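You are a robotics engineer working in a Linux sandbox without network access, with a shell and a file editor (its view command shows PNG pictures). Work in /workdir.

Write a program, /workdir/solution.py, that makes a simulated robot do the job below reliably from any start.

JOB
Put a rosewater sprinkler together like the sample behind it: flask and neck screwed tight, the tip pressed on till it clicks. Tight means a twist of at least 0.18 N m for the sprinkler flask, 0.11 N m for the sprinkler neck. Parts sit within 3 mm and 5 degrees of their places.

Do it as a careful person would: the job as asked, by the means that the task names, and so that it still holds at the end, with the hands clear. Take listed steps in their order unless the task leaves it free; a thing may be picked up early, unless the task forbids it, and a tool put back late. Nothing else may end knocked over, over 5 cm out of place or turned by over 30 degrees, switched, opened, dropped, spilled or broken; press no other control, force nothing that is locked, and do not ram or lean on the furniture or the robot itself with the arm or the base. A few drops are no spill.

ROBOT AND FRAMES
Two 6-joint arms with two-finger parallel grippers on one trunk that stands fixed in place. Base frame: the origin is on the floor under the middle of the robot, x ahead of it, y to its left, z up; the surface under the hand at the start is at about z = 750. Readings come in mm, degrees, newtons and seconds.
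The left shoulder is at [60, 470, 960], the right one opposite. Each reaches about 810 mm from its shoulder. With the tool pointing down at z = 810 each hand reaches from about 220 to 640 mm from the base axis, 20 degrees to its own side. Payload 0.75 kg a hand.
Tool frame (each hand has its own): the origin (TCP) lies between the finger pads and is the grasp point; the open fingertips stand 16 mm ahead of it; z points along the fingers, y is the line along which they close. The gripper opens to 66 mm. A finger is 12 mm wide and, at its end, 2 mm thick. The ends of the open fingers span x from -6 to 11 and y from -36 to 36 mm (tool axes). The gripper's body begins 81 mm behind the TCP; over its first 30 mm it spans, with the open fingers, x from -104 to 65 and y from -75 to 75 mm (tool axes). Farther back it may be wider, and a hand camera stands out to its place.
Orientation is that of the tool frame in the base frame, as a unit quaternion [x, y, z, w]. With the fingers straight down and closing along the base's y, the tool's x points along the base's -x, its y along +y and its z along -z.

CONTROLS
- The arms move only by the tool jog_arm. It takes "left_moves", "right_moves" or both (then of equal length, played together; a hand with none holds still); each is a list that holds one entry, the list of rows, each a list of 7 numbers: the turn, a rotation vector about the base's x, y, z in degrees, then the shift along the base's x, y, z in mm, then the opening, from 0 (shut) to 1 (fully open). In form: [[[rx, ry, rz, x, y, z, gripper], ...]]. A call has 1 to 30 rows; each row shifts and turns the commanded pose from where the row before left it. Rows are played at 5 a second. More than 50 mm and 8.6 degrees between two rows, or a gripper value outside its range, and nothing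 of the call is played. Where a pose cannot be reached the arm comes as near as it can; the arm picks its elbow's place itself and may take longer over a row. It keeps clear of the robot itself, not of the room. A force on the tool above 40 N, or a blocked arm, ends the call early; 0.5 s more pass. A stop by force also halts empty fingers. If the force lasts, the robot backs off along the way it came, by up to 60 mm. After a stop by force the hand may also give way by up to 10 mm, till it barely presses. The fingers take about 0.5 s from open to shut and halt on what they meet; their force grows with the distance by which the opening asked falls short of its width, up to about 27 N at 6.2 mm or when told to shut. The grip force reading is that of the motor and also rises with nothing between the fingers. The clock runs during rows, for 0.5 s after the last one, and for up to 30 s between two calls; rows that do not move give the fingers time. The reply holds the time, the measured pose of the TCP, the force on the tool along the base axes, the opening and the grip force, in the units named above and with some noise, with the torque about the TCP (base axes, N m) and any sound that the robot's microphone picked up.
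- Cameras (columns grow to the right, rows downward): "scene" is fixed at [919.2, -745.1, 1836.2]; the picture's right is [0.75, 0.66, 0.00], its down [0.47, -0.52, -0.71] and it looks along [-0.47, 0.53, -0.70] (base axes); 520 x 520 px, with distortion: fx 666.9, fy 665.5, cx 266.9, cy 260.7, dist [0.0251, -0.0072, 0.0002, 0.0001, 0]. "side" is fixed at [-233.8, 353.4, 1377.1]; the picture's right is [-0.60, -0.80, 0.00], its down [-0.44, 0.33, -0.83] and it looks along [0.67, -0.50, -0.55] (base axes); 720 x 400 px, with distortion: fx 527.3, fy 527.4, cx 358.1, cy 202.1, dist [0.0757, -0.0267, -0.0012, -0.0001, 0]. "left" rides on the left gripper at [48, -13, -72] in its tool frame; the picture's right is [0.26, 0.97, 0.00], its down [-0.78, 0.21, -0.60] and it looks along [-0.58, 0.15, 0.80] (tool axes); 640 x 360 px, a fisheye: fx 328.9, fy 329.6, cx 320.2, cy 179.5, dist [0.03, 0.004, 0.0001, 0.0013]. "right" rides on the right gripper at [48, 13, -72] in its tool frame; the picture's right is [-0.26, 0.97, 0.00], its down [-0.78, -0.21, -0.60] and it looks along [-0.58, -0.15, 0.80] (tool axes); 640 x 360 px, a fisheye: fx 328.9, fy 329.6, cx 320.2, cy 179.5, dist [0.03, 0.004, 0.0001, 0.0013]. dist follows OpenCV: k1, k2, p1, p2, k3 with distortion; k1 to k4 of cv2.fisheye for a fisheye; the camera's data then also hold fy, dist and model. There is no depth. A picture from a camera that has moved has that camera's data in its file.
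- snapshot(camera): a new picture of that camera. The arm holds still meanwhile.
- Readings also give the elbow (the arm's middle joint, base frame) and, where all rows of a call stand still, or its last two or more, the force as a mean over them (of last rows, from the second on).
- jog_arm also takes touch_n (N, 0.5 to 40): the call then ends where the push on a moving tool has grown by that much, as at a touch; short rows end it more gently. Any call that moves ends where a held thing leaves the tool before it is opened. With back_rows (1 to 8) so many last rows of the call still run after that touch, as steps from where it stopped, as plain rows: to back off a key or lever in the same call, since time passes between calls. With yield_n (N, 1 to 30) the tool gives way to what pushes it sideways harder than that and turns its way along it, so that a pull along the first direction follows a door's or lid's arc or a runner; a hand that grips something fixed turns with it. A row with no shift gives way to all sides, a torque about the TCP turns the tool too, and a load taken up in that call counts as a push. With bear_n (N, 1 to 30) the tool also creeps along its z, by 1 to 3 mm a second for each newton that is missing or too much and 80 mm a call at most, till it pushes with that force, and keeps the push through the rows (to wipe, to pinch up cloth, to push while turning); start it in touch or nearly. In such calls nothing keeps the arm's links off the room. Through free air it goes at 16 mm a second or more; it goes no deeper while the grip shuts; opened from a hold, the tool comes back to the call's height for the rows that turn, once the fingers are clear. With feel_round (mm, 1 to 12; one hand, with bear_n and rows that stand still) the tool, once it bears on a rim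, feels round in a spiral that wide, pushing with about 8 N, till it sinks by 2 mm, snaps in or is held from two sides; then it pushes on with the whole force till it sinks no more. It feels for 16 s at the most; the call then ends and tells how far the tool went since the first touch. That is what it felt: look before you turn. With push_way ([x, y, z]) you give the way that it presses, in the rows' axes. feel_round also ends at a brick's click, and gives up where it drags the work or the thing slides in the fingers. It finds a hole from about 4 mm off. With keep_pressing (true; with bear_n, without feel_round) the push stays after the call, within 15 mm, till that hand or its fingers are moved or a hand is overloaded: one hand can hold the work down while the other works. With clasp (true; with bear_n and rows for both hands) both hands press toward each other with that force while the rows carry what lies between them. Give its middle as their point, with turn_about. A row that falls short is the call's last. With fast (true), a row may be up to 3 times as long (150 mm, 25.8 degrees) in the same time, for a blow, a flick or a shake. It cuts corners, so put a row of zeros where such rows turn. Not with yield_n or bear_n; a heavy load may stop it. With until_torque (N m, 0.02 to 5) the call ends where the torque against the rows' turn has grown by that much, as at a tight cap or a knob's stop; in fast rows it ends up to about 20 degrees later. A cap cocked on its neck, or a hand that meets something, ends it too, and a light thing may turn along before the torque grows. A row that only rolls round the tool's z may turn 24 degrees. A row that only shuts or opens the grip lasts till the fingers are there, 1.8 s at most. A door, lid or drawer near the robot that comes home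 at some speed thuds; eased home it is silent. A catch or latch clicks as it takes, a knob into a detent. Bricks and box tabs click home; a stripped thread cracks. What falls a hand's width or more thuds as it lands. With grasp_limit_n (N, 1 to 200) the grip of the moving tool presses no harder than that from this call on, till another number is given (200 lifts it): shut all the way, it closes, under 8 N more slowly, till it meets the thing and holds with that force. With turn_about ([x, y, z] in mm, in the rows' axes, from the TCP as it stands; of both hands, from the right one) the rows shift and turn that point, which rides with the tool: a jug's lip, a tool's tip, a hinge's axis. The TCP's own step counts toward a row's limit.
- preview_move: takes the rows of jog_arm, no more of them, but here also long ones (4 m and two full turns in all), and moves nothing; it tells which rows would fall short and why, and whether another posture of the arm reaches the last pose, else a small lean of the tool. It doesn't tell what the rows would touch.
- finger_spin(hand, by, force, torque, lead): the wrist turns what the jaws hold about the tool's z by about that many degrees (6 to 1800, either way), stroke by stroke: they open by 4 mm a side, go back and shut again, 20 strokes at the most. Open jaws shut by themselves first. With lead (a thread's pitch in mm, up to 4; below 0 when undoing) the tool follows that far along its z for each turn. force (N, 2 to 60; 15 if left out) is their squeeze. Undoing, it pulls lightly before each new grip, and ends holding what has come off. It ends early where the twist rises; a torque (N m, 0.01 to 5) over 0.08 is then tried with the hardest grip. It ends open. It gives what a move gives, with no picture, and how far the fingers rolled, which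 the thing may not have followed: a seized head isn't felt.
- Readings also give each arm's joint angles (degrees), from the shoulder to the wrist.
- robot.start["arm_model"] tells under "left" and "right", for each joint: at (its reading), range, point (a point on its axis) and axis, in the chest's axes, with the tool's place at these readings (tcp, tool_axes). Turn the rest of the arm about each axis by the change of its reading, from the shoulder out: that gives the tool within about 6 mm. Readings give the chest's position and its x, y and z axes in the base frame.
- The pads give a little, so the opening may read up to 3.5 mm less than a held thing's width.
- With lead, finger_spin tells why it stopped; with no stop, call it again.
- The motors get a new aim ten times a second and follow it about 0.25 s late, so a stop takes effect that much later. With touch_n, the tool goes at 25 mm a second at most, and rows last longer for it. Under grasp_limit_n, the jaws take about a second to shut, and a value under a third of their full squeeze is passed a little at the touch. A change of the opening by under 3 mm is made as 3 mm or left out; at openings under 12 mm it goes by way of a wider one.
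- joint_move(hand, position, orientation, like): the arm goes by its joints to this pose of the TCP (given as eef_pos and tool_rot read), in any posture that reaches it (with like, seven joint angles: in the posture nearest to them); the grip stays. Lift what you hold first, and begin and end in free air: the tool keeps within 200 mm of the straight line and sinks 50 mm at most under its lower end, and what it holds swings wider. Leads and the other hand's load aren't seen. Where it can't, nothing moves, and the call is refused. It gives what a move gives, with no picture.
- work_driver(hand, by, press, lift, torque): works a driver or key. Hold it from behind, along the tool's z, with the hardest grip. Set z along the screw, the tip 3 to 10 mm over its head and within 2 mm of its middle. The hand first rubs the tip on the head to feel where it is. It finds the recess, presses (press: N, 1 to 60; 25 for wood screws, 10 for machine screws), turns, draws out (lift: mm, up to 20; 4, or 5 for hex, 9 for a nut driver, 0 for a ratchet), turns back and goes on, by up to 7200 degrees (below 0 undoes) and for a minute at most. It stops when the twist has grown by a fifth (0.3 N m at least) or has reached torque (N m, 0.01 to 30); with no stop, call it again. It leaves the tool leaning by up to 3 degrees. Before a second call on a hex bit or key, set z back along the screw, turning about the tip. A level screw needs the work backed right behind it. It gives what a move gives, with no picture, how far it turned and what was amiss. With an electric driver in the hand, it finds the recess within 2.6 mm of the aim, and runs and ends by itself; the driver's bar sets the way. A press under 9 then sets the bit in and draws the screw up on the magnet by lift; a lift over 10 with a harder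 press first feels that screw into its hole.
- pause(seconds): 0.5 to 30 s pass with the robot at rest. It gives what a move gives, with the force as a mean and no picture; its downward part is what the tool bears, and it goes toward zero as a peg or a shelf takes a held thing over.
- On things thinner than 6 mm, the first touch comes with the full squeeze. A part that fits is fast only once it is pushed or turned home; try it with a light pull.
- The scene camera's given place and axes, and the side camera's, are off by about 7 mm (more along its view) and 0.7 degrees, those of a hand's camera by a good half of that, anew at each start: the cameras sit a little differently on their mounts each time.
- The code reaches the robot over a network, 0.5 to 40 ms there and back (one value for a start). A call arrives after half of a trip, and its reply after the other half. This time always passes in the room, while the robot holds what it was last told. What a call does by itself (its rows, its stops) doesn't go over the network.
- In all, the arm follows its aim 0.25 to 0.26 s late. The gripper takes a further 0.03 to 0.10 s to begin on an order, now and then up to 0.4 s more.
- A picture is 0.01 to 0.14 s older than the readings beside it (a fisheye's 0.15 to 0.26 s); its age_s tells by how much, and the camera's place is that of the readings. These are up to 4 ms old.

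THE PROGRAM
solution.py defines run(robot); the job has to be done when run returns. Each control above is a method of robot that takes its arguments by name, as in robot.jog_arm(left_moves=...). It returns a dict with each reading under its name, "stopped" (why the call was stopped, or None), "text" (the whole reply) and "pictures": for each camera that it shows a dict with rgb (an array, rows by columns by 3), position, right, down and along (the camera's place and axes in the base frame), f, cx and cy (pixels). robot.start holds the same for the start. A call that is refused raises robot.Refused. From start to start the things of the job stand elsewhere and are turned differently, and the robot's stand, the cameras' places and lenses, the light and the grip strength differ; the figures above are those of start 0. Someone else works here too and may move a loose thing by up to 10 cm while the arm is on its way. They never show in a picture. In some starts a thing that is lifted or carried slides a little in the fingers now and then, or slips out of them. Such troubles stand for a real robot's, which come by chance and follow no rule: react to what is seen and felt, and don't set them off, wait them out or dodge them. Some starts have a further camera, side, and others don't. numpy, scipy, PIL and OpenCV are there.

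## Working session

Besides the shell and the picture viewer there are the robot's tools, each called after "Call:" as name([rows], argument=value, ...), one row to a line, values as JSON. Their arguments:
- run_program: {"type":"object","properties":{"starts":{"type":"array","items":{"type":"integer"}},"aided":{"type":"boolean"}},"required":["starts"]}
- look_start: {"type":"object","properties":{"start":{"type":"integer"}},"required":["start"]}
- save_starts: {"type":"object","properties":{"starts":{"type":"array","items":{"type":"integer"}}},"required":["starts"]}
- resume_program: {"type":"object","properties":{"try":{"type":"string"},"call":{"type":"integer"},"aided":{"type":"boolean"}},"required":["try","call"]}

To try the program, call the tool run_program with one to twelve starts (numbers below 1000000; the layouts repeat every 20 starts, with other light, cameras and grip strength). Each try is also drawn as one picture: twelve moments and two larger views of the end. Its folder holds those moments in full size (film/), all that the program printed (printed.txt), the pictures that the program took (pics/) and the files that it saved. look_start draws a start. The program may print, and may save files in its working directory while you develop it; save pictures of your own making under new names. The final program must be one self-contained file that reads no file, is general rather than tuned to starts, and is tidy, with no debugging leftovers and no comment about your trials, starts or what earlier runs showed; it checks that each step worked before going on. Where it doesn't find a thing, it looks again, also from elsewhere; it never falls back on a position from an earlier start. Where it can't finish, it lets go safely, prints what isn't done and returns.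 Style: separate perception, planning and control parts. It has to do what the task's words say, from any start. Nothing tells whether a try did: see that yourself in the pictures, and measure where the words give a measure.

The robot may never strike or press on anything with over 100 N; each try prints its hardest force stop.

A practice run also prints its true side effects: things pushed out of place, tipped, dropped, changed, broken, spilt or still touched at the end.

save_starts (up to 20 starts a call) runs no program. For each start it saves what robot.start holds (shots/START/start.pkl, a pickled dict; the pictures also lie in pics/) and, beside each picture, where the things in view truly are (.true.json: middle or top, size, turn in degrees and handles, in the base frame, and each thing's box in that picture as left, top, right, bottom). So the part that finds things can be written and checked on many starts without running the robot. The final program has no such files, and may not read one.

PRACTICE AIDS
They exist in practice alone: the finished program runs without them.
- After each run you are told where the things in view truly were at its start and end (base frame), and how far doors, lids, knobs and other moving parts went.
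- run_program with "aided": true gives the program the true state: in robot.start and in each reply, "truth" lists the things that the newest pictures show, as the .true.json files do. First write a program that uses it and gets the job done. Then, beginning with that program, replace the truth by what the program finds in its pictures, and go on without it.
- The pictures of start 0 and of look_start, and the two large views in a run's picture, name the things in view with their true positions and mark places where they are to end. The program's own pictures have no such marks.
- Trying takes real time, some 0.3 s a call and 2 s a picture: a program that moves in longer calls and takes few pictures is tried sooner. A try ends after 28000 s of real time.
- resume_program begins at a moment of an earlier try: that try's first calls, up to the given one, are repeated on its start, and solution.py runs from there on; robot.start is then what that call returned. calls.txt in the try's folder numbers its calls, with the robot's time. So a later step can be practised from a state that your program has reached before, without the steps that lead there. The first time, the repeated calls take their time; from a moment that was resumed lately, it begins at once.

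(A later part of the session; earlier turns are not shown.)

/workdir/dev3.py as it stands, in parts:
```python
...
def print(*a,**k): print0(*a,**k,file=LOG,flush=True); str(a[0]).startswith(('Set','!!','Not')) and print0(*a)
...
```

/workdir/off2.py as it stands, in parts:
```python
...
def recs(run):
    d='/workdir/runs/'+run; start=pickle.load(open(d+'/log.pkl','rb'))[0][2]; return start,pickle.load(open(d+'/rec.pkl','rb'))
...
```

```bash
cd /workdir && cat src/d_planning.py src/f_main.py
```

```text
# ======================================================================== planning

def tool_axes(heading, tilt=0.0, roll=0.0):
    """The tool pointing down, then leaning so that it points toward the heading, then rolled about its own z."""
    return turn(UP * heading) @ turn([0, -tilt, 0]) @ np.diag([-1.0, 1.0, -1.0]) @ turn(UP * roll)


def grasp_pose(grip, frame, axes):
    """The tool's pose, with these axes, for a grip on a part that has this frame."""
    return pose(outward(frame, grip.height * UP) - axes @ grip.seat, axes)


def holding_pose(hold, bottom, axes):
    """The tool's pose, with about these axes, in which a part held so stands upright with its bottom at a point."""
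    axes = rotation_onto(axes @ hold[:3, 2], UP) @ axes
    return pose(bottom - axes @ hold[:3, 3], axes)


def backed_off(tool, distance):
    """A pose moved as nearly upward as it can be without its fingers moving across their gap."""
    return shifted(tool, distance * unit(UP - tool[2, 1] * tool[:3, 1]))


def approach_gap(grip):
    return min(OPENING, grip.width + 24)


class Gripper:
    """Boxes (low corner, high corner) around a gripper, in its tool's axes."""
    BODY = np.array([[[30, -35, -111], [70, 35, -62]], [[-104, -75, -140], [65, 75, -81]],
                     [[-55, -55, -240], [55, 55, -140]]], float)
    FINGER = np.array([[[-7, 0, 0], [12, 9, 17]], [[-14, 0, -20], [16, 18, 0]],
                       [[-23, 0, -45], [22, 32, -20]], [[-32, 0, -81], [30, 42, -45]]], float)
    FINGERTIP = np.array([6.0, 0.0, 16.5])

    @classmethod
    def fingers(cls, gap):
        one = cls.FINGER + [0, gap / 2, 0]
        return np.concatenate([one, np.sort(one * [1, -1, 1], axis=1)])

    @staticmethod
    def around(shape, hold):
        heights = np.linspace(0, shape.height, 4)
        rings = [outward(hold, [[x * r, y * r, z] for x, y in ((1, 0), (0, 1), (-1, 0), (0, -1)) for z in (a, b)])
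                 for a, b in zip(heights, heights[1:]) for r in [max(map(shape.radius_at, np.linspace(a, b, 5)))]]
        return np.array([[ring.min(0), ring.max(0)] for ring in rings])

    @staticmethod
    def distance(boxes, tool, points):
        """From the nearest point to the nearest box; below zero by how deep it lies inside."""
        if not len(points):
            return np.inf
        beyond = np.abs(inward(tool, points)[:, None] - boxes.mean(1)) - (boxes[:, 1] - boxes[:, 0]) / 2
        return float((np.linalg.norm(np.maximum(beyond, 0), axis=2) + np.minimum(beyond.max(2), 0)).min())

    @staticmethod
    def lowest(boxes, tool):
        return float(tool[2, 3] + np.minimum(boxes[:, 0] * tool[2, :3], boxes[:, 1] * tool[2, :3]).sum(1).min())


Gripper.SKIN = np.vstack([low + np.array(list(product(np.linspace(0, 1, count), repeat=3))) * (high - low)
                          for boxes, count in ((Gripper.BODY, 5), (Gripper.fingers(OPENING), 3)) for low, high in boxes])


class Room:
    """What a hand has to keep clear of: the known things, and whatever may stand around the work area."""
    FENCE_DISTANCE, FENCE_HEIGHT = 68.0, 215.0
    FENCE_WAYS = np.array([turn(UP * angle)[:2, 0] for angle in range(-100, 101, 10)]).T
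    SAFE = 1.0

    def __init__(self, belief, area, hands):
        self.points = {name: outward(belief.pose(name), body.shape.skin)
                       for name, body in belief.bodies.items() if belief.carrier(name) in (None, *hands)}
        self.points.update({hand: outward(belief.pose(hand), Gripper.SKIN) for hand in hands})
        self.fence = (area @ self.FENCE_WAYS).max(0) + self.FENCE_DISTANCE if len(area) else np.inf

    def clearance(self, tool, gap, load=None, touching=()):
        """The fingers and their load may come close to the things that they are to touch; the rest may not."""
        front = Gripper.fingers(gap) if load is None else np.concatenate([Gripper.fingers(gap), load])
        others = [points for name, points in self.points.items() if name not in touching]
        return min((outward(tool, Gripper.SKIN)[:, ::2] - [TRUNK_FRONT, TRUNK_TOP]).max(1).min(),
                   Gripper.distance(Gripper.BODY, tool, np.vstack(list(self.points.values()))),
                   Gripper.distance(front, tool, np.vstack(others)),
                   Gripper.lowest(Gripper.BODY, tool) - TABLE_Z - Board.felt_z,
                   np.inf if touching else Gripper.lowest(front, tool) - TABLE_Z - Board.felt_z)

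    def risk(self, tool):
        """Zero for a gripper well within the fence around the work area or well over it; grows as it goes beyond."""
        points = outward(tool, Gripper.SKIN)
        beyond = np.minimum((points[:, :2] @ self.FENCE_WAYS - self.fence).max(1), TABLE_Z + self.FENCE_HEIGHT - points[:, 2])
        return max(0.0, beyond.max() + 15) / 12


class Planner:
    """Chooses places, grips, views and ways. Poses are true ones; postures are joint angles as they will read."""
    UPRIGHT_REACH = 548.0
    EASY_ELBOW = 58.0
    TILTS = (0, 12, 20, -20, 28, -28, 36, -36, 44, -44, 52, -52, 62, -62, 75, -75, 90, -90)
    LEAST_CLEARANCE = 6.0
    OVERVIEWS = ((400, 150, 0, 30), (420, 0, 10, 30), (380, 290, 0, 15), (540, 120, 20, 20), (300, 60, 0, 30))
    CLOSE_VIEWS = ((320, 15, 35), (290, 0, -35), (260, 25, 0))

    def __init__(self, belief):
        self.belief = belief
        self.area, self.table_edge = np.zeros((0, 2)), np.inf

    def mark_area(self):
        """The table is sure to be there between the places where the boards and the foot have stood."""
        belief = self.belief
        rim = [belief.position("foot")[:2] + SHAPES["foot"].radius * turn(UP * a)[:2, 0] for a in range(0, 360, 30)]
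        corners = [outward(belief.pose(name), np.c_[SHAPES[name].corners, np.zeros(4)])[:, :2] for name in BOARDS]
        self.area = cv2.convexHull(np.vstack([self.area, rim, *corners]).astype(np.float32))[:, 0]

    def room(self, *hands):
        """The room as it stands, with these hands in it."""
        return Room(self.belief, self.area, hands)

    def heading(self, hand, point):
        return bearing(point - self.belief.chains[hand].shoulder)

    def reach(self, hand, point):
        return np.linalg.norm((point - self.belief.chains[hand].shoulder)[..., :2], axis=-1)

    def nearer_hand(self, point):
        return min(HANDS, key=lambda hand: self.reach(hand, point))

    # ---------------------------------------------------------------- postures

    def _guess(self, hand, goal):
        """A rough posture for a pose: the arm turned toward the wrist, and the wrist turned as the pose has it."""
        chain = self.belief.chains[hand]
        joints = np.array([self.heading(hand, goal[:3, 3] - 200 * goal[:3, 2]), 25, 75, 0, 0, 0.0])
        straight = chain.forward(joints)[:3, :3]
        first, bend, last = Rotation.from_matrix(straight.T @ goal[:3, :3]).as_euler("ZYZ", degrees=True)
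        return joints + [0, 0, 0, -first, bend, -last]

    def posture(self, hand, goal, seed=None, spare=1.0):
        """The posture for a pose, or None where the arm would be stretched, at a limit or near a singular place."""
        chain = self.belief.chains[hand]
        joints = chain.solve(goal, self._guess(hand, goal) if seed is None else seed)
        if joints is None:
            return None
        joints = joints - self.belief.joint_error(hand, joints - self.belief.joint_error(hand, joints))
        low = np.maximum(chain.limits[:, 0] + 3, [-175, -175, 24 + 14 * spare, -165, 8 + 12 * spare, -175])
        high = np.minimum(chain.limits[:, 1] - 3, [175, 175, 175, 165, 175, 175])
        return joints if (joints > low).all() and (joints < high).all() else None

    def pose_at(self, hand, joints):
        return self.belief.chains[hand].forward(joints + self.belief.joint_error(hand, joints))

    def line(self, hand, joints, goal, step):
        """Postures along the straight way from a posture to a pose, or None."""
        start = self.pose_at(hand, joints)
        change = difference(goal, start)
        count = int(max(np.linalg.norm(change[3:]) / step, np.linalg.norm(change[:3]) / 5)) + 1
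        path = [joints]
        for share in np.arange(1, count + 1) / count:
            between = pose(start[:3, 3] + share * change[3:], turn(share * change[:3]) @ start[:3, :3])
            path.append(self.posture(hand, between, path[-1], spare=0.0))
            if path[-1] is None:
                return None
        return path[1:]

    def above(self, hand, tool, height):
        """The pose at a height straight over another, leaning outward as far as it takes to reach there."""
        across = turn(UP * self.heading(hand, tool[:3, 3]))[:, 1]
        for lean in range(0, 41, 5):
            top = pose([*tool[:2, 3], height], turn(-lean * across) @ tool[:3, :3])
            if self.posture(hand, top, spare=0.7) is not None:
                break
        return top

    def _raised(self, hand, joints, height):
        tool = self.pose_at(hand, joints)
        return [] if tool[2, 3] > height - 5 else self.line(hand, joints, self.above(hand, tool, height), 22)

    def route(self, hand, goal, gap, load=None):
        """Postures that lead up, across (in a swing, or else straight) and down to a pose, no higher than it takes to stay clear."""
        start, end, room = self.belief.joints[hand], self.posture(hand, goal, spare=0.5), self.room(OTHER[hand])
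        if end is None:
            return None
        heights = [self.pose_at(hand, joints)[2, 3] for joints in (start, end)]
        for swing, height in product((True, False), np.arange(min(heights), 1140, 20)):
            up, down = self._raised(hand, start, height), self._raised(hand, end, height)
            if up is None or down is None:
                continue
            first, last = ([start, *up][-1], [end, *down][-1])
            count = int(np.abs((last - first) * [1, 1, 1, 0.7, 0.7, 0.4]).sum() / 4) + 3
            across = np.linspace(first, last, count)[1:] if swing else self.line(hand, first, self.pose_at(hand, last), 25)
            if across is None:
                continue
            tools = [self.pose_at(hand, joints) for joints in (first, *across)]
            risks = np.array([room.risk(tool) for tool in tools])
            valley = np.maximum(np.minimum.accumulate(risks), np.minimum.accumulate(risks[::-1])[::-1])
            if (risks <= np.maximum(valley + 0.1, room.SAFE)).all() and min(room.clearance(tool, gap, load) for tool in tools) > 14:
                return [*up, *across, *[end, *down][-2::-1]]
        return None

    # ---------------------------------------------------------------- grips

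    def _strain(self, hand, tool, rise, room, gap, touching):
        """The cost of working at a pose and of coming straight down to it from so much higher; None if it can't be."""
        joints = self.posture(hand, tool)
        if joints is None or self.posture(hand, backed_off(tool, rise), joints) is None:
            return None
        clearance = min(room.clearance(backed_off(tool, share * rise), gap, None, touching) for share in (0, 0.5, 1))
        if clearance < self.LEAST_CLEARANCE:
            return None
        return (max(0.0, 18 - clearance) / 5 + room.risk(tool) + max(0.0, self.EASY_ELBOW - joints[2]) / 12
                + abs(joints[3]) / 60 + abs(joints[5]) / 120 + 3 * abs(tool[2, 1]))

    def _best_axes(self, hand, heading, tilt, pose_for, rise, room, gap, touching):
        best = None
        for offset in sorted(range(-160, 181, 20), key=abs):
            if best and best[0] < abs(offset) / 150:
                break
            tool = pose_for(tool_axes(heading + offset, tilt))
            cost = None if tool is None else self._strain(hand, tool, rise, room, gap, touching)
            if cost is not None and (best is None or cost < best[0]):
                best = cost, tool[:3, :3]
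        return best

    def grasp(self, grip, part, axes):
        """The tool's pose for a grip on a part, raised till the fingertips just touch level ground, or clear a board's edge."""
        tool = grasp_pose(grip, self.belief.pose(part), axes)
        tips = outward(tool, list(product((-5, 9), np.outer((-0.5, 0.5), (grip.width, approach_gap(grip) + 6)).ravel(), (16.5,))))
        ground = self.belief.ground(tips)
        margin = 1.0 if np.ptp(ground) else -0.5
        return shifted(tool, max(0.0, (ground + margin - tips[:, 2]).max()) * UP)

    def taking(self, hand, part, tilt, room):
        """Cost and axes of the best way for a hand to take a part with this tilt against the part's axis, or None."""
        frame, grip = self.belief.pose(part), PARTS[part].carry
        lean = rotation_onto(UP, frame[:3, 2])

        def pose_for(axes):
            tool = self.grasp(grip, part, lean @ axes)
            level = abs(tool[2, 1]) < 0.65 and angle_between(tool[:3, 2], -UP) < 46
            return tool if level and tool[2, 3] < grasp_pose(grip, frame, lean @ axes)[2, 3] + 6 else None
        heading = bearing(frame[:3, 2]) if angle_between(frame[:3, 2], UP) > 10 else self.heading(hand, frame[:3, 3])
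        touching = (*self.belief.stack(part), self.belief.bodies[part].parent or part)
        return self._best_axes(hand, heading, tilt, pose_for, 30, room, approach_gap(grip), touching)

    def putting(self, hand, part, hold, bottom, room):
        """Cost and axes of the best way to set a part, held so, down at a point, or None."""
        tilt = np.arctan2(-hold[0, 2], -hold[2, 2]) / DEG
        rise = 25 if part == "foot" else SHAPES[PARTS[part].base].height - PARTS[part].loose + 12
        return self._best_axes(hand, self.heading(hand, bottom), tilt, lambda axes: holding_pose(hold, bottom, axes), rise,
                               room, approach_gap(PARTS[part].carry), (part, *self.belief.stack("foot")))

    def grip(self, part, bottom, hands=HANDS):
        """The cost, hand and axes with which to take a part so that it can be put down at a point, or None."""
        room, best = self.room(), None
        lean = angle_between(self.belief.pose(part)[:3, 2], UP)
        for tilt, hand in product(self.TILTS, hands):
            cost = abs(tilt) / 20 + (0.7 if tilt and PARTS[part].thread else 0.0)
            farthest = max(self.reach(hand, bottom), self.reach(hand, self.belief.position(part)))
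            if (best and best[0] < cost) or abs(tilt) < lean - 46 or abs(tilt) > lean + 46 or farthest > 595 + 205 * np.sin(abs(tilt) * DEG):
                continue
            hold = inverse(grasp_pose(PARTS[part].carry, np.eye(4), tool_axes(0, tilt)))
            taking = self.taking(hand, part, tilt, room)
            putting = taking and self.putting(hand, part, hold, bottom, room)
            if putting and (best is None or cost + putting[0] + taking[0] < best[0]):
                best = cost + putting[0] + taking[0], hand, taking[1]
        return best

    # ---------------------------------------------------------------- places

    def driver(self, point):
        """The hand that can best stand upright over a point to screw there, or None."""
        hand = self.nearer_hand(point)
        return hand if self.reach(hand, point) < self.UPRIGHT_REACH + 12 else None

    def _stray_distance(self, spots):
        """How far some spots are from the nearest stray part."""
        distance = np.full(spots.shape[:-1], np.inf)
        for name, share in product(self.belief.strays(), (0.15, 0.5, 0.85)):
            point = outward(self.belief.pose(name), share * SHAPES[name].height * UP)
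            distance = np.minimum(distance, np.linalg.norm((spots - point)[..., :2], axis=-1) - SHAPES[name].radius)
        return distance

    def _leeway(self, spots):
        """How far a foot at these spots is from the boards and from stray parts."""
        gaps = [np.maximum(np.abs(inward(self.belief.pose(name), spots)[..., :2]) - SHAPES[name].half, 0) for name in BOARDS]
        return np.minimum(np.linalg.norm(gaps, axis=-1).min(0), self._stray_distance(spots)) - SHAPES["foot"].radius

    def _slide_lengths(self, start, spots):
        """The lengths of the foot's straight ways to some spots; endless where something is in the way."""
        leeway = self._leeway(np.linspace(start, spots, 16))
        return np.where(leeway.min(0) >= min(8.0, leeway[0, 0] - 0.5), np.linalg.norm(spots - start, axis=1), np.inf)

    def _table_spots(self):
        """The foot's place and a grid of spots, and how far each lies within the known part of the table."""
        low, high = np.minimum(self.area.min(0), [self.table_edge + 10, np.inf]), self.area.max(0)
        table = cv2.convexHull(np.float32([*self.area, low, [low[0], high[1]]]))
        spots = np.vstack([self.belief.position("foot"), spots_between(low, high, 6.0)])
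        return spots, np.array([cv2.pointPolygonTest(table, (float(x), float(y)), True) for x, y, _ in spots])

    def spare_place(self, hand, part):
        """The tool's pose for standing a held part on a free spot of the table near by, or None."""
        belief, room, hold = self.belief, self.room(), self.belief.relative(part, hand)
        spots, inside = self._table_spots()
        free = self._leeway(spots) + SHAPES["foot"].radius - approach_gap(PARTS[part].carry) / 2
        cost = np.linalg.norm(spots - belief.position(part), axis=1) / 300 + np.maximum(50 - inside, 0) / 12 + np.maximum(25 - free, 0) / 5
        cost += np.maximum(self.reach(hand, spots) - 500, 0) / 60
        for name in set(belief.bodies) - {*BOARDS, part}:
            cost += np.maximum((165 if name == "sample" else 120) - np.linalg.norm((spots - belief.position(name))[:, :2], axis=1), 0) / 12
        fits = (inside > 10) & (free > 8)
        for spot in spots[fits][np.argsort(cost[fits])][:200:4]:
            putting = self.putting(hand, part, hold, spot, room)
            if putting:
                return holding_pose(hold, spot, putting[1])
        return None

    def slide(self):
        """The foot's way, as two points, to the best free spot where a hand can screw; None if there is no such spot."""
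        belief, start = self.belief, self.belief.position("foot")
        spots, inside = self._table_spots()
        free, reaches = self._leeway(spots), [self.reach(hand, spots) for hand in HANDS]
        near, far = np.min(reaches, axis=0), np.max(reaches, axis=0)
        cost = (np.maximum(near - 515, 0) / 20 + np.maximum(far - 600, 0) / 50 + np.maximum(25 - free, 0) / 10
                + np.maximum(45 - inside, 0) / 12 + np.maximum(125 - self._stray_distance(spots), 0) / 12)
        cost[1:] += 1.0
        for name in set(belief.bodies) - {*BOARDS, *belief.stack("foot")}:
            distance = np.linalg.norm((spots - belief.position(name))[:, :2], axis=1)
            cost += np.where(distance < (165 if name == "sample" else 55), np.inf, np.maximum(125 - distance, 0) / 40)
        fits = (near < self.UPRIGHT_REACH) & (far < 700) & (inside > 20) & (free > 10) & np.isfinite(cost)
        if not fits.any():
            return None
        bends = np.vstack([start, spots[(inside > 0) & (free > 8) & (free < 30)][::7]])
        lengths = self._slide_lengths(start, bends)[:, None] + [self._slide_lengths(bend, spots[fits]) for bend in bends]
        lengths[1:] += 30
        total = cost[fits] + lengths / 300
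        bend, site = np.unravel_index(total.argmin(), total.shape)
        return [bends[bend], spots[fits][site]] if np.isfinite(total.min()) else None

    # ---------------------------------------------------------------- views

    def view(self, hand, point, distance, tilt=0.0, offset=0.0, sight=22.0):
        """The tool's pose from which its camera has a point so many degrees off the way that the fingers point."""
        axes = tool_axes(self.heading(hand, point) + offset, tilt)
        line = axes @ [-np.sin(sight * DEG), 0, np.cos(sight * DEG)]
        return pose(point - distance * line - axes @ self.belief.mounts[hand][:3, 3], axes)

    def _free(self, hand, views, room):
        """Those of some poses that a hand can get to and that are well clear of everything."""
        return (tool for tool in views if room.risk(tool) <= room.SAFE and room.clearance(tool, OPENING) > 35
                and self.posture(hand, tool) is not None and self.route(hand, tool, OPENING))

    def overviews(self, hand):
        """Poses high over the table from which a hand sees its side of it, the most telling ones first."""
        side = 1 if hand == "left" else -1
        views = [self.view(hand, np.array([x, y * side, TABLE_Z]), 400, tilt, offset * side) for x, y, tilt, offset in self.OVERVIEWS]
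        return list(self._free(hand, views, self.room(OTHER[hand])))

    def close_views(self, hand, point, nearer=0):
        """Poses from which a hand sees a point from unlike sides; by so much nearer than usual where there is room."""
        room, views = self.room(OTHER[hand]), []
        for distance, tilt, offset in self.CLOSE_VIEWS:
            tools = (self.view(hand, point, distance + more, tilt, offset) for more in range(-nearer, 101, 25))
            views += islice(self._free(hand, tools, room), 1)
        return views

    def lookout(self, hand, point):
        """A pose from which a hand watches the other one work at a point, across that one's own view; or None."""
        worker, views = self.belief.pose(OTHER[hand]), []
        for distance, tilt, offset in product((220, 260, 300, 340), (34, 26, 18, 10), range(-45, 46, 15)):
            tool = self.view(hand, point, distance, tilt, offset, sight=36.0)
            alike = abs(unit(tool[:2, 0]) @ unit(worker[:2, 0]))
            hidden = behind_trunk(outward(tool, self.belief.mounts[hand][:3, 3]), self.belief.position("foot") + 10 * UP)
            views.append((distance / 80 - tilt / 16 + abs(offset) / 90 + 2 * alike ** 2 + 0.7 * hidden, tool))
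        return next(self._free(hand, (tool for _, tool in sorted(views, key=lambda view: view[0])), self.room(OTHER[hand])), None)


def run(robot):
    assembler = Assembler(robot)
    assembler.assemble()
    if not assembler.finish():
        print("Not done: the hands are not clear of the work.")
    if assembler.to_do:
        print(f"Not done: the sprinkler lacks its {', '.join(assembler.to_do)}.")
    else:
        print("The sprinkler is put together.")
```

```bash
cd /workdir && cp final_v1.py solution.py && cat off2.py dev3.py e24.py e11.py mkres.sh state.py && ls runs | tail -30 && ls st
```

```text
# offline: load a saved state into current src
import sys,pickle,base64,zlib,numpy as np
src=''.join(open('/workdir/src/'+f).read() for f in 'a_geometry.py b_belief.py c_eyes.py d_planning.py e_control.py'.split())
exec(src)
np.set_printoptions(precision=2,suppress=True,linewidth=200)
def load(name):
    G={}; exec(open('/workdir/st/%s.py'%name).read(),G); S=pickle.loads(zlib.decompress(base64.b64decode(G['STATE'])))
    class R:
        start=S['start']
        class Refused(Exception): pass
    A=Assembler(R); B=A.belief
    vars(B).update(S['belief']); B.bodies.update({n:Body(SHAPES[n],*b) for n,b in S['bodies'].items()})
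    for h,a in S['arms'].items(): vars(A.arms[h]).update(a); A.arms[h].grip=a['grip'] and Grip(*a['grip'])
    A.planner.area,A.planner.table_edge,A.to_do,A.turned,A.eyes.missing,A.eyes.reading=S['area'],S['edge'],S['to_do'],S['turned'],S['missing'],S['reading']
    return A,B,A.planner
def recs(run):
    d='/workdir/runs/'+run; start=pickle.load(open(d+'/log.pkl','rb'))[0][2]; return start,pickle.load(open(d+'/rec.pkl','rb'))
def from_rec(start,r):
    class R:
        class Refused(Exception): pass
    R.start=start; A=Assembler(R); B=A.belief; vars(B).update(pickle.loads(pickle.dumps(r[2][0]))); B.bodies.update({n:Body(SHAPES[n],*b) for n,b in r[2][1].items()})
    pics=[Picture(p['camera'],{**start['pictures'][p['camera']],'rgb':p['rgb']},p['joints'],p['gaps']) for p in r[3]]
    A.planner.mark_area(); A.planner.table_edge=235.
    return A,B,A.planner,pics

import pickle,time,traceback,sys
LOG=open('dev.txt','w'); print0=print
def print(*a,**k): print0(*a,**k,file=LOG,flush=True); str(a[0]).startswith(('Set','!!','Not')) and print0(*a)
class Spy:
    """robot proxy that logs calls"""
    def __init__(s,robot): s.r=robot; s.start=robot.start; s.Refused=robot.Refused; s.log=[('start',{},robot.start)]; s.T=tdict(robot.start.get('truth',[])); s.rgb=None; s.A=None
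    def __getattr__(s,name):
        def f(**k):
            r=getattr(s.r,name)(**k); s.log.append((name,k,{a:b for a,b in r.items() if a!='pictures'})); N=tdict(r.get('truth',[]))
            E=s.A.eyes.reading if name=='snapshot' else r
            for n,t in N.items():
                if n in s.T and np.linalg.norm(np.subtract(t['centre'],s.T[n]['centre']))>4 and not s.A.belief.carrier(n):
                    d=[np.subtract(E[h+'_eef_pos'],s.T[n]['centre']).round() for h in HANDS]
                    print('   MOVED #%d'%(len(s.log)-1),n,s.T[n]['centre'],t['centre'],t['yaw']-s.T[n]['yaw'],t['tilt'],'hand',min(d,key=np.linalg.norm))
            s.T.update(N)
            if name=='snapshot': s.rgb=r['pictures'][k['camera']]['rgb']
            else:
                x=' | '.join(l for l in r['text'].split('\n') if not l.startswith(('left_','right_','clock','chest','left joints','right joints','stops so','head pan')))
                if x: print('   !#%d'%(len(s.log)-1),x[:260])
            return r
        return f
NPIC=[0]
def spy_on(robot):
    R=Spy(robot); look0=Eyes.look; seek0=Eyes.seek
    def seek(s,p,n):
        r=seek0(s,p,n); s.txt+=' [%s%s]'%(n[:4],'+' if r else '-'); return r
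    def look(s,c):
        s.txt=''; pic=look0(s,c); NPIC[0]+=1; B=s.belief; held=[n for n,b in B.bodies.items() if b.parent==c]
        print('  look',NPIC[0],'#%d'%(len(R.log)-1),c[0],' '.join('%s:%.2f'%(k[:4],v[0]) for k,v in pic.fits.items() if v[1]>20),s.txt,*['hold %s %s'%(B.relative(n,c)[:3,3],B.relative(n,c)[:2,2]*57.3) for n in held])
        cv2.imwrite('o%02d.jpg'%NPIC[0],overlay(B,pic,R.rgb)[...,::-1]); return pic
    fh0=Eyes.follow_hold
    def fh(s,p,n):
        a=s.belief.relative(n,p.camera); t=time.time(); fh0(s,p,n); b=s.belief.relative(n,p.camera); piv=PARTS[n].carry.height*UP
        if np.abs(a-b).max()>1e-6: print('!! slid',n,(outward(b,piv)-outward(a,piv)).round(1),'%.0fdeg'%angle_between(a[:3,2],b[:3,2]),'#%d'%(len(R.log)-1))
    Eyes.follow_hold=fh
    Eyes.look=look; Eyes.seek=seek
    def trace(s,arm,part,*x):
        B=s.belief; rel=B.relative(part,PARTS[part].base) if part!='foot' else B.pose(part); t=R.T.get(part); f=R.T.get('foot')
        print('    ',part,'#%d'%(len(R.log)-1),'rel',rel[:3,3],'tilt %.1f'%angle_between(rel[:3,2],UP),'z %.1f roll %.1f lag %.1f'%(arm.tool[2,3],arm.joints[5],arm.chain.solve(arm.command,arm.joints)[5]-arm.joints[5]),'F',arm.read('force'),'Tz',arm.read('torque')[2],'gap',arm.read('finger_gap'),*x,'' if t is None else 'T y%d t%d z%d fy%d'%(t['yaw'],t['tilt'],t['foot_top_z'][0],f['yaw']))
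    Assembler.trace=trace
    for nm in('survey','take','move_foot','put_on','screw','press_home','withdraw','set_down'):
        def wrap(nm,f):
            def g(s,*a): print('==',nm,*[getattr(x,'hand',x) for x in a],'#%d'%(len(R.log)-1)); return f(s,*a)
            return g
        setattr(Assembler,nm,wrap(nm,getattr(Assembler,nm)))
    return R
Assembler.blame=lambda s,e: isinstance(e,Setback) or print('!! BUG',traceback.format_exc())
import random
def run(robot):
    """drop test: drops parts on purpose to practise the recovery"""
    R=spy_on(robot); A=R.A=Assembler(R); t=time.time(); rng=np.random.default_rng(int(abs(robot.start['left_eef_pos'][0])*10)); B=A.belief
    rec=[]; look1=Eyes.look
    def look(s,c):
        p=look1(s,c); p.rgb=R.rgb; return p
    Eyes.look=look
    def slim(p): q=copy(p); q.colour=q.materials=q.masked=None; return vars(q)
    g0=Eyes.glimpse; p0=Eyes.pin_down
    def state(s): return {k:v for k,v in vars(s.belief.copy()).items() if k not in('chains','bodies')},{n:(b.parent,b.place) for n,b in s.belief.bodies.items()}
    def keep(pics): return [dict(camera=p.camera,joints=p.joints,gaps=p.gaps,rgb=p.rgb) for p in pics]
    def glimpse(s,part,pics):
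        t=time.time(); st=state(s); r=g0(s,part,pics); rec.append(('glimpse',part,st,keep(pics),R.T[part])); print('  glimpse',part,[(f[:3,3].round(),f[:3,2].round(1)) for f in r],'T',R.T[part]['centre'],R.T[part]['tilt'],'%.0fs'%(time.time()-t)); return r
    def pin(s,part,rough,pics):
        t=time.time(); st=state(s); r=p0(s,part,rough,pics); rec.append(('pin',part,st,keep(pics),R.T[part],rough)); print('  pin',part,r,r and (outward(B.pose(part),SHAPES[part].height/2*UP),angle_between(B.pose(part)[:3,2],UP)),'T',R.T[part]['centre'],R.T[part]['tilt'],'%.0fs'%(time.time()-t)); return r
    Eyes.glimpse=glimpse; Eyes.pin_down=pin
    dropped=set(); travel0=Arm.travel
    def travel(s,goal,load=None):
        part=B.held(s.hand)
        if part in DROP and part not in dropped:
            dropped.add(part); path=s.planner.route(s.hand,goal,s.read('finger_gap'),load)
            k=int(np.clip(rng.uniform(.25,1.15)*len(path),1,len(path)-1)); s._follow(path[:k]); s.opening=1.; p=B.position(part); s._follow(path[k:],rest=2)
            print('!! dropped',part,'from',(p-B.position('foot')).round()); raise Setback('dropped '+part)
        travel0(s,goal,load)
    Arm.travel=travel
    try: A.MOST_SETBACKS=16; A.assemble(); A.finish(); print('!! left:',A.to_do,'%.0fs'%(time.time()-t))
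    except Exception: print('!!',traceback.format_exc())
    finally: pickle.dump(R.log,open('log.pkl','wb')); pickle.dump(rec,open('rec.pkl','wb'))
DROP=list(PARTS)[1:]
def run(robot):
    R=spy_on(robot); A=R.A=Assembler(R); t=time.time()
    try: A.assemble(); A.finish(); print('!! left:',A.to_do,'%.0fs'%(time.time()-t))
    except Exception: print('!!',traceback.format_exc())
    finally: pickle.dump(R.log,open('log.pkl','wb'))
./mk.sh src/a_geometry.py src/b_belief.py src/c_eyes.py src/d_planning.py src/e_control.py devtruth.py dev3.py st/$1.py restore.py $2
# python state.py 040_start19 543 [more calls]  -> st/040_start19_543.py (embedded state for resumed dev programs)
import sys,pickle,base64,zlib,os
from replay import *
d='runs/'+sys.argv[1]; calls=sorted(map(int,sys.argv[2:])); G=program(d); R=Replay(d); A=G['Assembler'](R); os.makedirs('st',exist_ok=True)
def dump():
    B=A.belief; st=dict(R.start); st['pictures']={c:{**p,'rgb':np.zeros((2,2,3),np.uint8)} for c,p in st['pictures'].items()}
    S=dict(start=st,belief={k:v for k,v in vars(B).items() if k not in('chains','bodies')},bodies={n:(b.parent,b.place) for n,b in B.bodies.items()},
      arms={h:dict(command=a.command,command_known=a.command_known,sag=a.sag,opening=a.opening,grip=a.grip and tuple(a.grip)) for h,a in A.arms.items()},
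      area=A.planner.area,edge=A.planner.table_edge,to_do=A.to_do,turned=A.turned,missing=A.eyes.missing,reading={k:v for k,v in A.eyes.reading.items() if k!='pictures'},T=R.T)
    open('st/%s_%d.py'%(sys.argv[1],R.i),'w').write('\nSTATE=%r\n'%base64.b64encode(zlib.compress(pickle.dumps(S))))
g=Replay.__getattr__
def ga(s,name):
    if s.i in calls: dump()
    if s.i>=calls[-1]: raise End
    return g(s,name)
Replay.__getattr__=ga
try: A.assemble()
except End: pass
048_start32
048_start33
048_start34
048_start35
048_start36
048_start37
048_start38
048_start39
049_start32
050_start40
050_start41
050_start42
050_start43
050_start44
050_start45
050_start46
050_start47
050_start48
050_start49
051_start30
052_start30
053_start30
054_start30
055_start30
056_start1
056_start2
056_start3
056_start4
056_start5
056_start6
040_start16_517.py
040_start16_565.py
040_start16_573.py
040_start19_529.py
040_start19_543.py
043_start25_490.py
043_start25_509.py
048_start30_255.py
048_start30_299.py
048_start30_455.py
048_start30_88.py
048_start32_605.py
048_start32_613.py
048_start32_645.py
```

```bash
cd /workdir && cat devtruth.py pv.py ov.py ed.py sm.py e21.py; for d in runs/056*; do echo $d; grep -n -i "tip" $d/dev.txt | grep -i "found\|blame\|setback\|drop" | cut -c1-260; done
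```

```text
TRUTH_NAMES={'sprinkler foot':'foot','sprinkler flask':'flask','copper bead':'bead','green petal collar':'collar','sprinkler neck':'neck','pierced sprinkler tip':'tip','long peg board':'long board','small peg board':'small board','sample sprinkler':'sample','sample sign':'sign','water jug':'jug'}
def tdict(tr): return {TRUTH_NAMES.get(t['name'],t['name']):t for t in tr}
def seed_truth(B,T,sig=3.):
    for b in BOARDS:
        pegs=SHAPES[b].pegs; a,c=list(pegs)[0],list(pegs)[-1]; d=np.array(T[c]['centre'][:2])-T[a]['centre'][:2]
        B.put(b,None,pose([*T[b]['centre'][:2],TABLE_Z],turn(UP*np.degrees(np.arctan2(d[1],d[0])))),[.02,.02,2,sig,sig,.1])
        for n,(u,z) in pegs.items(): B.put(n,b,pose([u,0,z]),[.3,.3,.01,.5,.5,.2])
    B.put('foot',None,pose([*T['foot']['centre'][:2],TABLE_Z]),[.02,.02,.01,sig,sig,.1])
def overlay(B,pic,rgb,sc=1,names=None):
    im=cv2.resize(rgb,None,fx=sc,fy=sc,interpolation=cv2.INTER_CUBIC); o=B.outline(pic,names or list(B.bodies))
    for uv in (o['pixel'] if o else []): cv2.circle(im,tuple(np.round(((uv+.5)*sc-.5)*8).astype(int)),5,(255,0,255),-1,cv2.LINE_AA,3)
    return im
np.set_printoptions(precision=2,suppress=True,linewidth=200)
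# python pv.py RUN look-numbers... -> raw pictures (the look count skips the scene snapshot)
import sys,glob,os; from tools import *
d='runs/'+sys.argv[1]; pics=sorted((f for f in glob.glob(d+'/pics/*.png') if not os.path.basename(f).startswith('000') and 'scene' not in f),key=lambda f:int(os.path.basename(f).split('_')[0]))
ims=[cv2.imread(pics[int(i)-1])[...,::-1] for i in sys.argv[2:]]; save('a',grid(ims,2 if len(ims)<7 else 3))
import sys; from tools import *
run=sys.argv[1]; ims=[cv2.imread('runs/%s/o%02d.jpg'%(run,int(i)))[...,::-1] for i in sys.argv[2:]]; save('a',grid(ims,2 if len(ims)<5 else 3))
class Ed:
    def __init__(s,p): s.p='/workdir/'+p; s.s=open(s.p).read()
    def rep(s,a,b):
        assert s.s.count(a)>=1,a
        s.s=s.s.replace(a,b); s.save(); return s
    def between(s,a,b,new):
        i=s.s.index(a); j=s.s.index(b,i) if b else len(s.s); s.s=s.s[:i]+new+s.s[j:]; s.save(); return s
    def save(s): open(s.p,'w').write(s.s)
import sys,re,glob
# compact summary of dev logs
for d in sorted(glob.glob(f'runs/{sys.argv[1]}_start*'),key=lambda x:int(x.split('start')[1])):
    L=[l.replace('head pan, tilt: ','H') for l in open(d+'/dev.txt').read().split('\n') if not re.search(r'head pan[^|]*$',l)]; out=[]; first={}; tw={}; tries={}; sec=None
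    for l in L:
        if l.startswith('=='): sec=l.split()[1]
        if 'left: []' in l: continue
        m=re.match(r'     (\w+) #.*T y(-?\d+) t(\d+) z(\d+) fy(-?\d+)',l)
        if m:
            p=m[1]; y,t,z,fy=map(int,m.groups()[1:])
            if sec=='put_on': first[p]=y-fy; tries[p]=tries.get(p,0)+1
            x=re.search(r'twist (-?[\d.]+)',l)
            if x: tw.setdefault(p,[]).append(float(x[1]))
            if 'FITTED' in l:
                s='%s n%d t%d z%d'%(p[:4],tries.get(p,0),t,z)
                if p in tw:
                    a=(first[p]-(y-fy)+180)%360-180
                    if p=='flask': fl=y-fy
                    s+=' %ddeg %.2f/%d'%(a,max(tw[p]),len(tw[p]))
                out.append(s)
        if ('MOVED' in l and not re.search(r'MOVED #\d+ (tip .* 993.0|bead|collar|flask|neck)',l)) or l.startswith(('Set','!!')) or (l.startswith('   !') and 'snap' not in l): out.append('\n      '+l.strip()[:170]+'\n   ')
    print(d.split('start')[1],' | '.join(out).rstrip())
def run(robot):
    R,A,B=restore(robot)
    try: A.fit('tip'); A.withdraw(); print('!! T',R.T['tip'])
    except Exception: print('!!',traceback.format_exc())
runs/056_start1
runs/056_start2
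runs/056_start3
310:!! dropped tip from [-26. -72. 228.]
311:Setback: dropped tip.
327:     tip #752 rel [ -17.86  -61.15 -123.54] tilt 43.9 z 1084.4 roll 0.1 lag -0.8 F [1.8, -0.8, 1.1] Tz 0.0 gap 65.0 FOUND None [[  -0.4    -0.56    0.72]
375:Setback: the tip does not click.
387:Setback: the tip is not found.
403:     tip #872 rel [   9.73  -76.71 -139.18] tilt 70.7 z 1083.4 roll -0.1 lag -0.6 F [2.4, -0.7, 0.2] Tz 0.0 gap 65.0 FOUND None [[  -0.54    0.77    0.33]
415:Setback: no grip for the tip is in reach.
429:     tip #924 rel [ 381.75 -253.76 -161.61] tilt 46.6 z 1084.3 roll 0.1 lag -0.9 F [2.8, -1.9, 1.3] Tz -0.03 gap 65.0 FOUND None [[   0.72   -0.04    0.69]
432:Setback: no grip for the tip is in reach.
446:     tip #957 rel [ 407.55 -255.75 -158.72] tilt 67.7 z 1084.2 roll 0.1 lag -0.8 F [3.1, -1.3, 1.9] Tz -0.04 gap 65.0 FOUND None [[  -0.9     0.2     0.38]
449:Setback: no grip for the tip is in reach.
463:     tip #991 rel [ 400.4  -261.63 -148.02] tilt 69.2 z 1083.1 roll 0.3 lag -0.8 F [3.1, -2.3, 0.4] Tz -0.01 gap 65.0 FOUND None [[  -0.91    0.2     0.35]
466:Setback: no grip for the tip is in reach.
480:     tip #1025 rel [ 380.66 -266.91 -120.15] tilt 156.8 z 1084.0 roll -0.1 lag -0.6 F [2.0, -2.7, 0.4] Tz -0.01 gap 65.0 FOUND None [[   0.22   -0.33   -0.92]
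483:Setback: no grip for the tip is in reach.
runs/056_start4
runs/056_start5
428:!! dropped tip from [ 21. -12. 251.]
429:Setback: dropped tip.
445:     tip #967 rel [ 155.85 -318.49 -120.77] tilt 130.8 z 1083.9 roll -0.5 lag 1.3 F [1.3, -1.5, 0.9] Tz 0.0 gap 66.0 FOUND None [[  -0.67   -0.35   -0.65]
448:Setback: no grip for the tip is in reach.
464:     tip #1004 rel [ 147.07 -318.19 -145.91] tilt 21.5 z 1082.7 roll -0.2 lag 1.0 F [1.9, -1.7, 0.3] Tz 0.04 gap 66.0 FOUND None [[  -0.06   -0.36    0.93]
503:Setback: the tip does not click.
517:Setback: the tip is not where it was.
531:Setback: the tip is not where it was.
545:Setback: the tip is not where it was.
559:Setback: the tip is not where it was.
573:Setback: the tip is not where it was.
runs/056_start6
309:!! dropped tip from [  23. -118.  164.]
310:Setback: dropped tip.
332:Setback: the tip is not found.
353:Setback: the tip is not found.
368:Setback: the tip is not found.
383:     tip #917 rel [  81.   -265.75 -145.81] tilt 68.6 z 1087.6 roll -4.1 lag -0.1 F [0.3, -0.3, -2.1] Tz -0.02 gap 66.0 FOUND None [[  -0.77    0.52    0.36]
393:Setback: no grip for the tip is in reach.
408:     tip #979 rel [ 327.51 -360.39 -127.66] tilt 67.4 z 1075.6 roll -4.7 lag 0.2 F [-2.0, 2.1, -1.3] Tz -0.02 gap 66.0 FOUND None [[   0.83    0.41    0.39]
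414:Setback: the tip is not where it was.
430:Setback: the tip is not where it was.
446:Setback: the right hand has no proper grip on the tip.
460:Setback: the tip is not where it was.
474:Setback: the tip is not where it was.
488:Setback: the tip is not where it was.
```

```bash
cd /workdir && export OMP_NUM_THREADS=1 && cat restore.py mk.sh && python - <<'E'
from off2 import *
for run in ('056_start3','056_start5','056_start6'):
    st,rec=recs(run)
    for r in rec:
        if r[1]=='tip' and r[0]=='glimpse': print(run,r[4])
E
grep -n "pin\|glimpse" runs/056_start[356]/dev.txt | grep tip | cut -c1-300
```

```text
def restore(robot):
    import base64,zlib
    S=pickle.loads(zlib.decompress(base64.b64decode(STATE))); R=spy_on(robot); R.start=S['start']; R.T=tdict(S['T'].values()); A=R.A=Assembler(R); B=A.belief
    vars(B).update(S['belief']); B.bodies.update({n:Body(SHAPES[n],*b) for n,b in S['bodies'].items()})
    for h,a in S['arms'].items(): vars(A.arms[h]).update(a); A.arms[h].grip=a['grip'] and Grip(*a['grip'])
    A.planner.area,A.planner.table_edge,A.to_do,A.turned,A.eyes.missing,A.eyes.reading=S['area'],S['edge'],S['to_do'],S['turned'],S['missing'],S['reading']
    return R,A,B
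#!/bin/bash
cat "$@" > /workdir/solution.py
056_start3 {'name': 'pierced sprinkler tip', 'centre': [373.0, -117.0, 776.0], 'size': [28.0, 28.0, 28.0], 'yaw': 90.0, 'tilt': 0, 'foot_top_z': [762.0, 790.0]}
056_start3 {'name': 'pierced sprinkler tip', 'centre': [111.0, -131.0, 60.0], 'size': [28.0, 28.0, 28.0], 'yaw': 88.0, 'tilt': 158, 'foot_top_z': [41.0, 80.0]}
056_start3 {'name': 'pierced sprinkler tip', 'centre': [111.0, -131.0, 60.0], 'size': [28.0, 28.0, 28.0], 'yaw': 88.0, 'tilt': 158, 'foot_top_z': [41.0, 80.0]}
056_start3 {'name': 'pierced sprinkler tip', 'centre': [111.0, -131.0, 60.0], 'size': [28.0, 28.0, 28.0], 'yaw': 88.0, 'tilt': 158, 'foot_top_z': [41.0, 80.0]}
056_start3 {'name': 'pierced sprinkler tip', 'centre': [111.0, -131.0, 60.0], 'size': [28.0, 28.0, 28.0], 'yaw': 88.0, 'tilt': 158, 'foot_top_z': [41.0, 80.0]}
056_start3 {'name': 'pierced sprinkler tip', 'centre': [111.0, -131.0, 60.0], 'size': [28.0, 28.0, 28.0], 'yaw': 88.0, 'tilt': 158, 'foot_top_z': [41.0, 80.0]}
056_start3 {'name': 'pierced sprinkler tip', 'centre': [111.0, -131.0, 60.0], 'size': [28.0, 28.0, 28.0], 'yaw': 88.0, 'tilt': 158, 'foot_top_z': [41.0, 80.0]}
056_start5 {'name': 'pierced sprinkler tip', 'centre': [464.0, -283.0, 764.0], 'size': [28.0, 28.0, 28.0], 'yaw': 115.0, 'tilt': 101, 'foot_top_z': [744.0, 785.0]}
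056_start5 {'name': 'pierced sprinkler tip', 'centre': [464.0, -283.0, 764.0], 'size': [28.0, 28.0, 28.0], 'yaw': 115.0, 'tilt': 101, 'foot_top_z': [744.0, 785.0]}
056_start6 {'name': 'pierced sprinkler tip', 'centre': [238.0, 300.0, 13.0], 'size': [28.0, 28.0, 28.0], 'yaw': -145.0, 'tilt': 66, 'foot_top_z': [-8.0, 34.0]}
056_start6 {'name': 'pierced sprinkler tip', 'centre': [238.0, 300.0, 13.0], 'size': [28.0, 28.0, 28.0], 'yaw': -145.0, 'tilt': 66, 'foot_top_z': [-8.0, 34.0]}
056_start6 {'name': 'pierced sprinkler tip', 'centre': [238.0, 300.0, 13.0], 'size': [28.0, 28.0, 28.0], 'yaw': -145.0, 'tilt': 66, 'foot_top_z': [-8.0, 34.0]}
056_start6 {'name': 'pierced sprinkler tip', 'centre': [238.0, 300.0, 13.0], 'size': [28.0, 28.0, 28.0], 'yaw': -145.0, 'tilt': 66, 'foot_top_z': [-8.0, 34.0]}
056_start6 {'name': 'pierced sprinkler tip', 'centre': [238.0, 300.0, 13.0], 'size': [28.0, 28.0, 28.0], 'yaw': -145.0, 'tilt': 66, 'foot_top_z': [-8.0, 34.0]}
runs/056_start3/dev.txt:322:  glimpse tip [(array([ 376., -110.,  775.]), array([-0.3, -1. ,  0. ])), (array([ 368., -123.,  761.]), array([0., 0., 1.])), (array([ 366., -110.,  775.]), array([ 0.3, -1. ,  0. ]))] T [373.0, -117.0, 776.0] 0 3s
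runs/056_start3/dev.txt:326:  pin tip True (array([ 370.66, -121.7 ,  776.29]), np.float64(44.02464885913075)) T [373.0, -117.0, 776.0] 0 10s
runs/056_start3/dev.txt:386:  glimpse tip [(array([ 745., -153.,  764.]), array([-1.,  0.,  0.])), (array([ 742., -163.,  764.]), array([-0.8,  0.6,  0. ])), (array([ 728., -153.,  750.]), array([0., 0., 1.]))] T [111.0, -131.0, 60.0] 158 3s
runs/056_start3/dev.txt:398:  glimpse tip [(array([745.,  40., 764.]), array([-0.8, -0.6,  0. ])), (array([ 372., -108.,  775.]), array([1., 0., 0.])), (array([736.,  46., 764.]), array([-0.3, -1. ,  0. ]))] T [111.0, -131.0, 60.0] 158 3s
runs/056_start3/dev.txt:402:  pin tip True (array([ 397.19, -118.77,  755.36]), np.float64(70.68947444252818)) T [111.0, -132.0, 60.0] 158 7s
runs/056_start3/dev.txt:426:  glimpse tip [(array([ 697., -260.,  764.]), array([-0.8, -0.6,  0. ])), (array([ 727., -126.,  764.]), array([-1.,  0.,  0.])), (array([ 697., -280.,  764.]), array([-0.8,  0.6,  0. ]))] T [111.0, -131.0, 60.0] 158 4s
runs/056_start3/dev.txt:428:  pin tip True (array([ 703.38, -271.82,  738.51]), np.float64(46.518635882605174)) T [111.0, -131.0, 60.0] 158 2s
runs/056_start3/dev.txt:443:  glimpse tip [(array([ 697., -260.,  764.]), array([-0.8, -0.6,  0. ])), (array([ 697., -280.,  764.]), array([-0.8,  0.6,  0. ])), (array([ 688., -254.,  764.]), array([-0.3, -1. ,  0. ]))] T [111.0, -131.0, 60.0] 158 4s
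runs/056_start3/dev.txt:445:  pin tip True (array([ 706.62, -270.46,  737.26]), np.float64(67.89202794230822)) T [111.0, -131.0, 60.0] 158 2s
runs/056_start3/dev.txt:460:  glimpse tip [(array([ 703., -272.,  764.]), array([-0.8, -0.6,  0. ])), (array([ 694., -266.,  764.]), array([-0.3, -1. ,  0. ])), (array([ 703., -292.,  764.]), array([-0.8,  0.6,  0. ]))] T [111.0, -131.0, 60.0] 158 4s
runs/056_start3/dev.txt:462:  pin tip True (array([ 699.15, -276.34,  747.26]), np.float64(69.29715910128007)) T [111.0, -131.0, 60.0] 158 3s
runs/056_start3/dev.txt:477:  glimpse tip [(array([ 727., -126.,  764.]), array([-1.,  0.,  0.])), (array([ 703., -272.,  764.]), array([-0.8, -0.6,  0. ])), (array([ 694., -266.,  764.]), array([-0.3, -1. ,  0. ]))] T [111.0, -131.0, 60.0] 158 4s
runs/056_start3/dev.txt:479:  pin tip True (array([ 695.27, -289.07,  757.54]), np.float64(156.71821095356404)) T [111.0, -131.0, 60.0] 158 2s
runs/056_start5/dev.txt:441:  glimpse tip [(array([ 472., -275.,  764.]), array([-0.3, -1. ,  0. ])), (array([ 465., -301.,  764.]), array([0.3, 1. , 0. ])), (array([ 467., -288.,  750.]), array([0., 0., 1.]))] T [464.0, -283.0, 764.0] 101 4s
runs/056_start5/dev.txt:444:  pin tip True (array([ 471.02, -289.2 ,  760.04]), np.float64(130.619222035642)) T [464.0, -283.0, 764.0] 101 7s
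runs/056_start5/dev.txt:460:  glimpse tip [(array([ 467., -288.,  750.]), array([0., 0., 1.])), (array([ 472., -275.,  764.]), array([-0.3, -1. ,  0. ])), (array([ 465., -301.,  764.]), array([0.3, 1. , 0. ]))] T [464.0, -283.0, 764.0] 101 4s
runs/056_start5/dev.txt:463:  pin tip True (array([ 470.38, -288.79,  757.28]), np.float64(21.419512100853904)) T [464.0, -283.0, 764.0] 101 6s
runs/056_start6/dev.txt:321:  glimpse tip [(array([379., -13., 764.]), array([-0.3,  1. ,  0. ])), (array([382., -26., 764.]), array([-0.3, -1. ,  0. ])), (array([385., -80., 764.]), array([-0.3, -1. ,  0. ]))] T [238.0, 300.0, 13.0] 66 3s
runs/056_start6/dev.txt:325:  pin tip False False T [238.0, 300.0, 13.0] 66 8s
runs/056_start6/dev.txt:328:  pin tip False False T [238.0, 300.0, 13.0] 66 5s
runs/056_start6/dev.txt:331:  pin tip False False T [238.0, 300.0, 13.0] 66 4s
runs/056_start6/dev.txt:343:  glimpse tip [(array([382., -58., 764.]), array([-0.3,  1. ,  0. ])), (array([382., -26., 764.]), array([-0.3, -1. ,  0. ])), (array([360., -42., 764.]), array([1., 0., 0.]))] T [238.0, 300.0, 13.0] 66 3s
runs/056_start6/dev.txt:346:  pin tip False False T [238.0, 300.0, 13.0] 66 5s
runs/056_start6/dev.txt:349:  pin tip False False T [238.0, 300.0, 13.0] 66 5s
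runs/056_start6/dev.txt:352:  pin tip False False T [238.0, 300.0, 13.0] 66 5s
runs/056_start6/dev.txt:364:  glimpse tip [(array([765., 175., 764.]), array([ 0.8, -0.6,  0. ])), (array([ 463., -137.,  775.]), array([-0.3, -1. ,  0. ])), (array([750., 188., 764.]), array([0.3, 1. , 0. ]))] T [238.0, 300.0, 13.0] 66 3s
runs/056_start6/dev.txt:367:  pin tip False False T [238.0, 300.0, 13.0] 66 4s
runs/056_start6/dev.txt:379:  glimpse tip [(array([747., 194., 764.]), array([0.3, 1. , 0. ])), (array([ 444., -157.,  775.]), array([0.8, 0.6, 0. ])), (array([ 463., -137.,  775.]), array([-0.3, -1. ,  0. ]))] T [238.0, 300.0, 13.0] 66 4s
runs/056_start6/dev.txt:382:  pin tip True (array([ 469.07, -148.6 ,  748.94]), np.float64(68.651411074018)) T [238.0, 300.0, 13.0] 66 5s
runs/056_start6/dev.txt:405:  glimpse tip [(array([ 699., -308.,  764.]), array([ 0.3, -1. ,  0. ])), (array([ 690., -314.,  764.]), array([ 0.8, -0.6,  0. ])), (array([ 699., -340.,  764.]), array([0.3, 1. , 0. ]))] T [238.0, 300.0, 13.0] 66 4s
runs/056_start6/dev.txt:407:  pin tip True (array([ 673.91, -294.74,  767.44]), np.float64(67.25176897086313)) T [238.0, 300.0, 13.0] 66 2s
```

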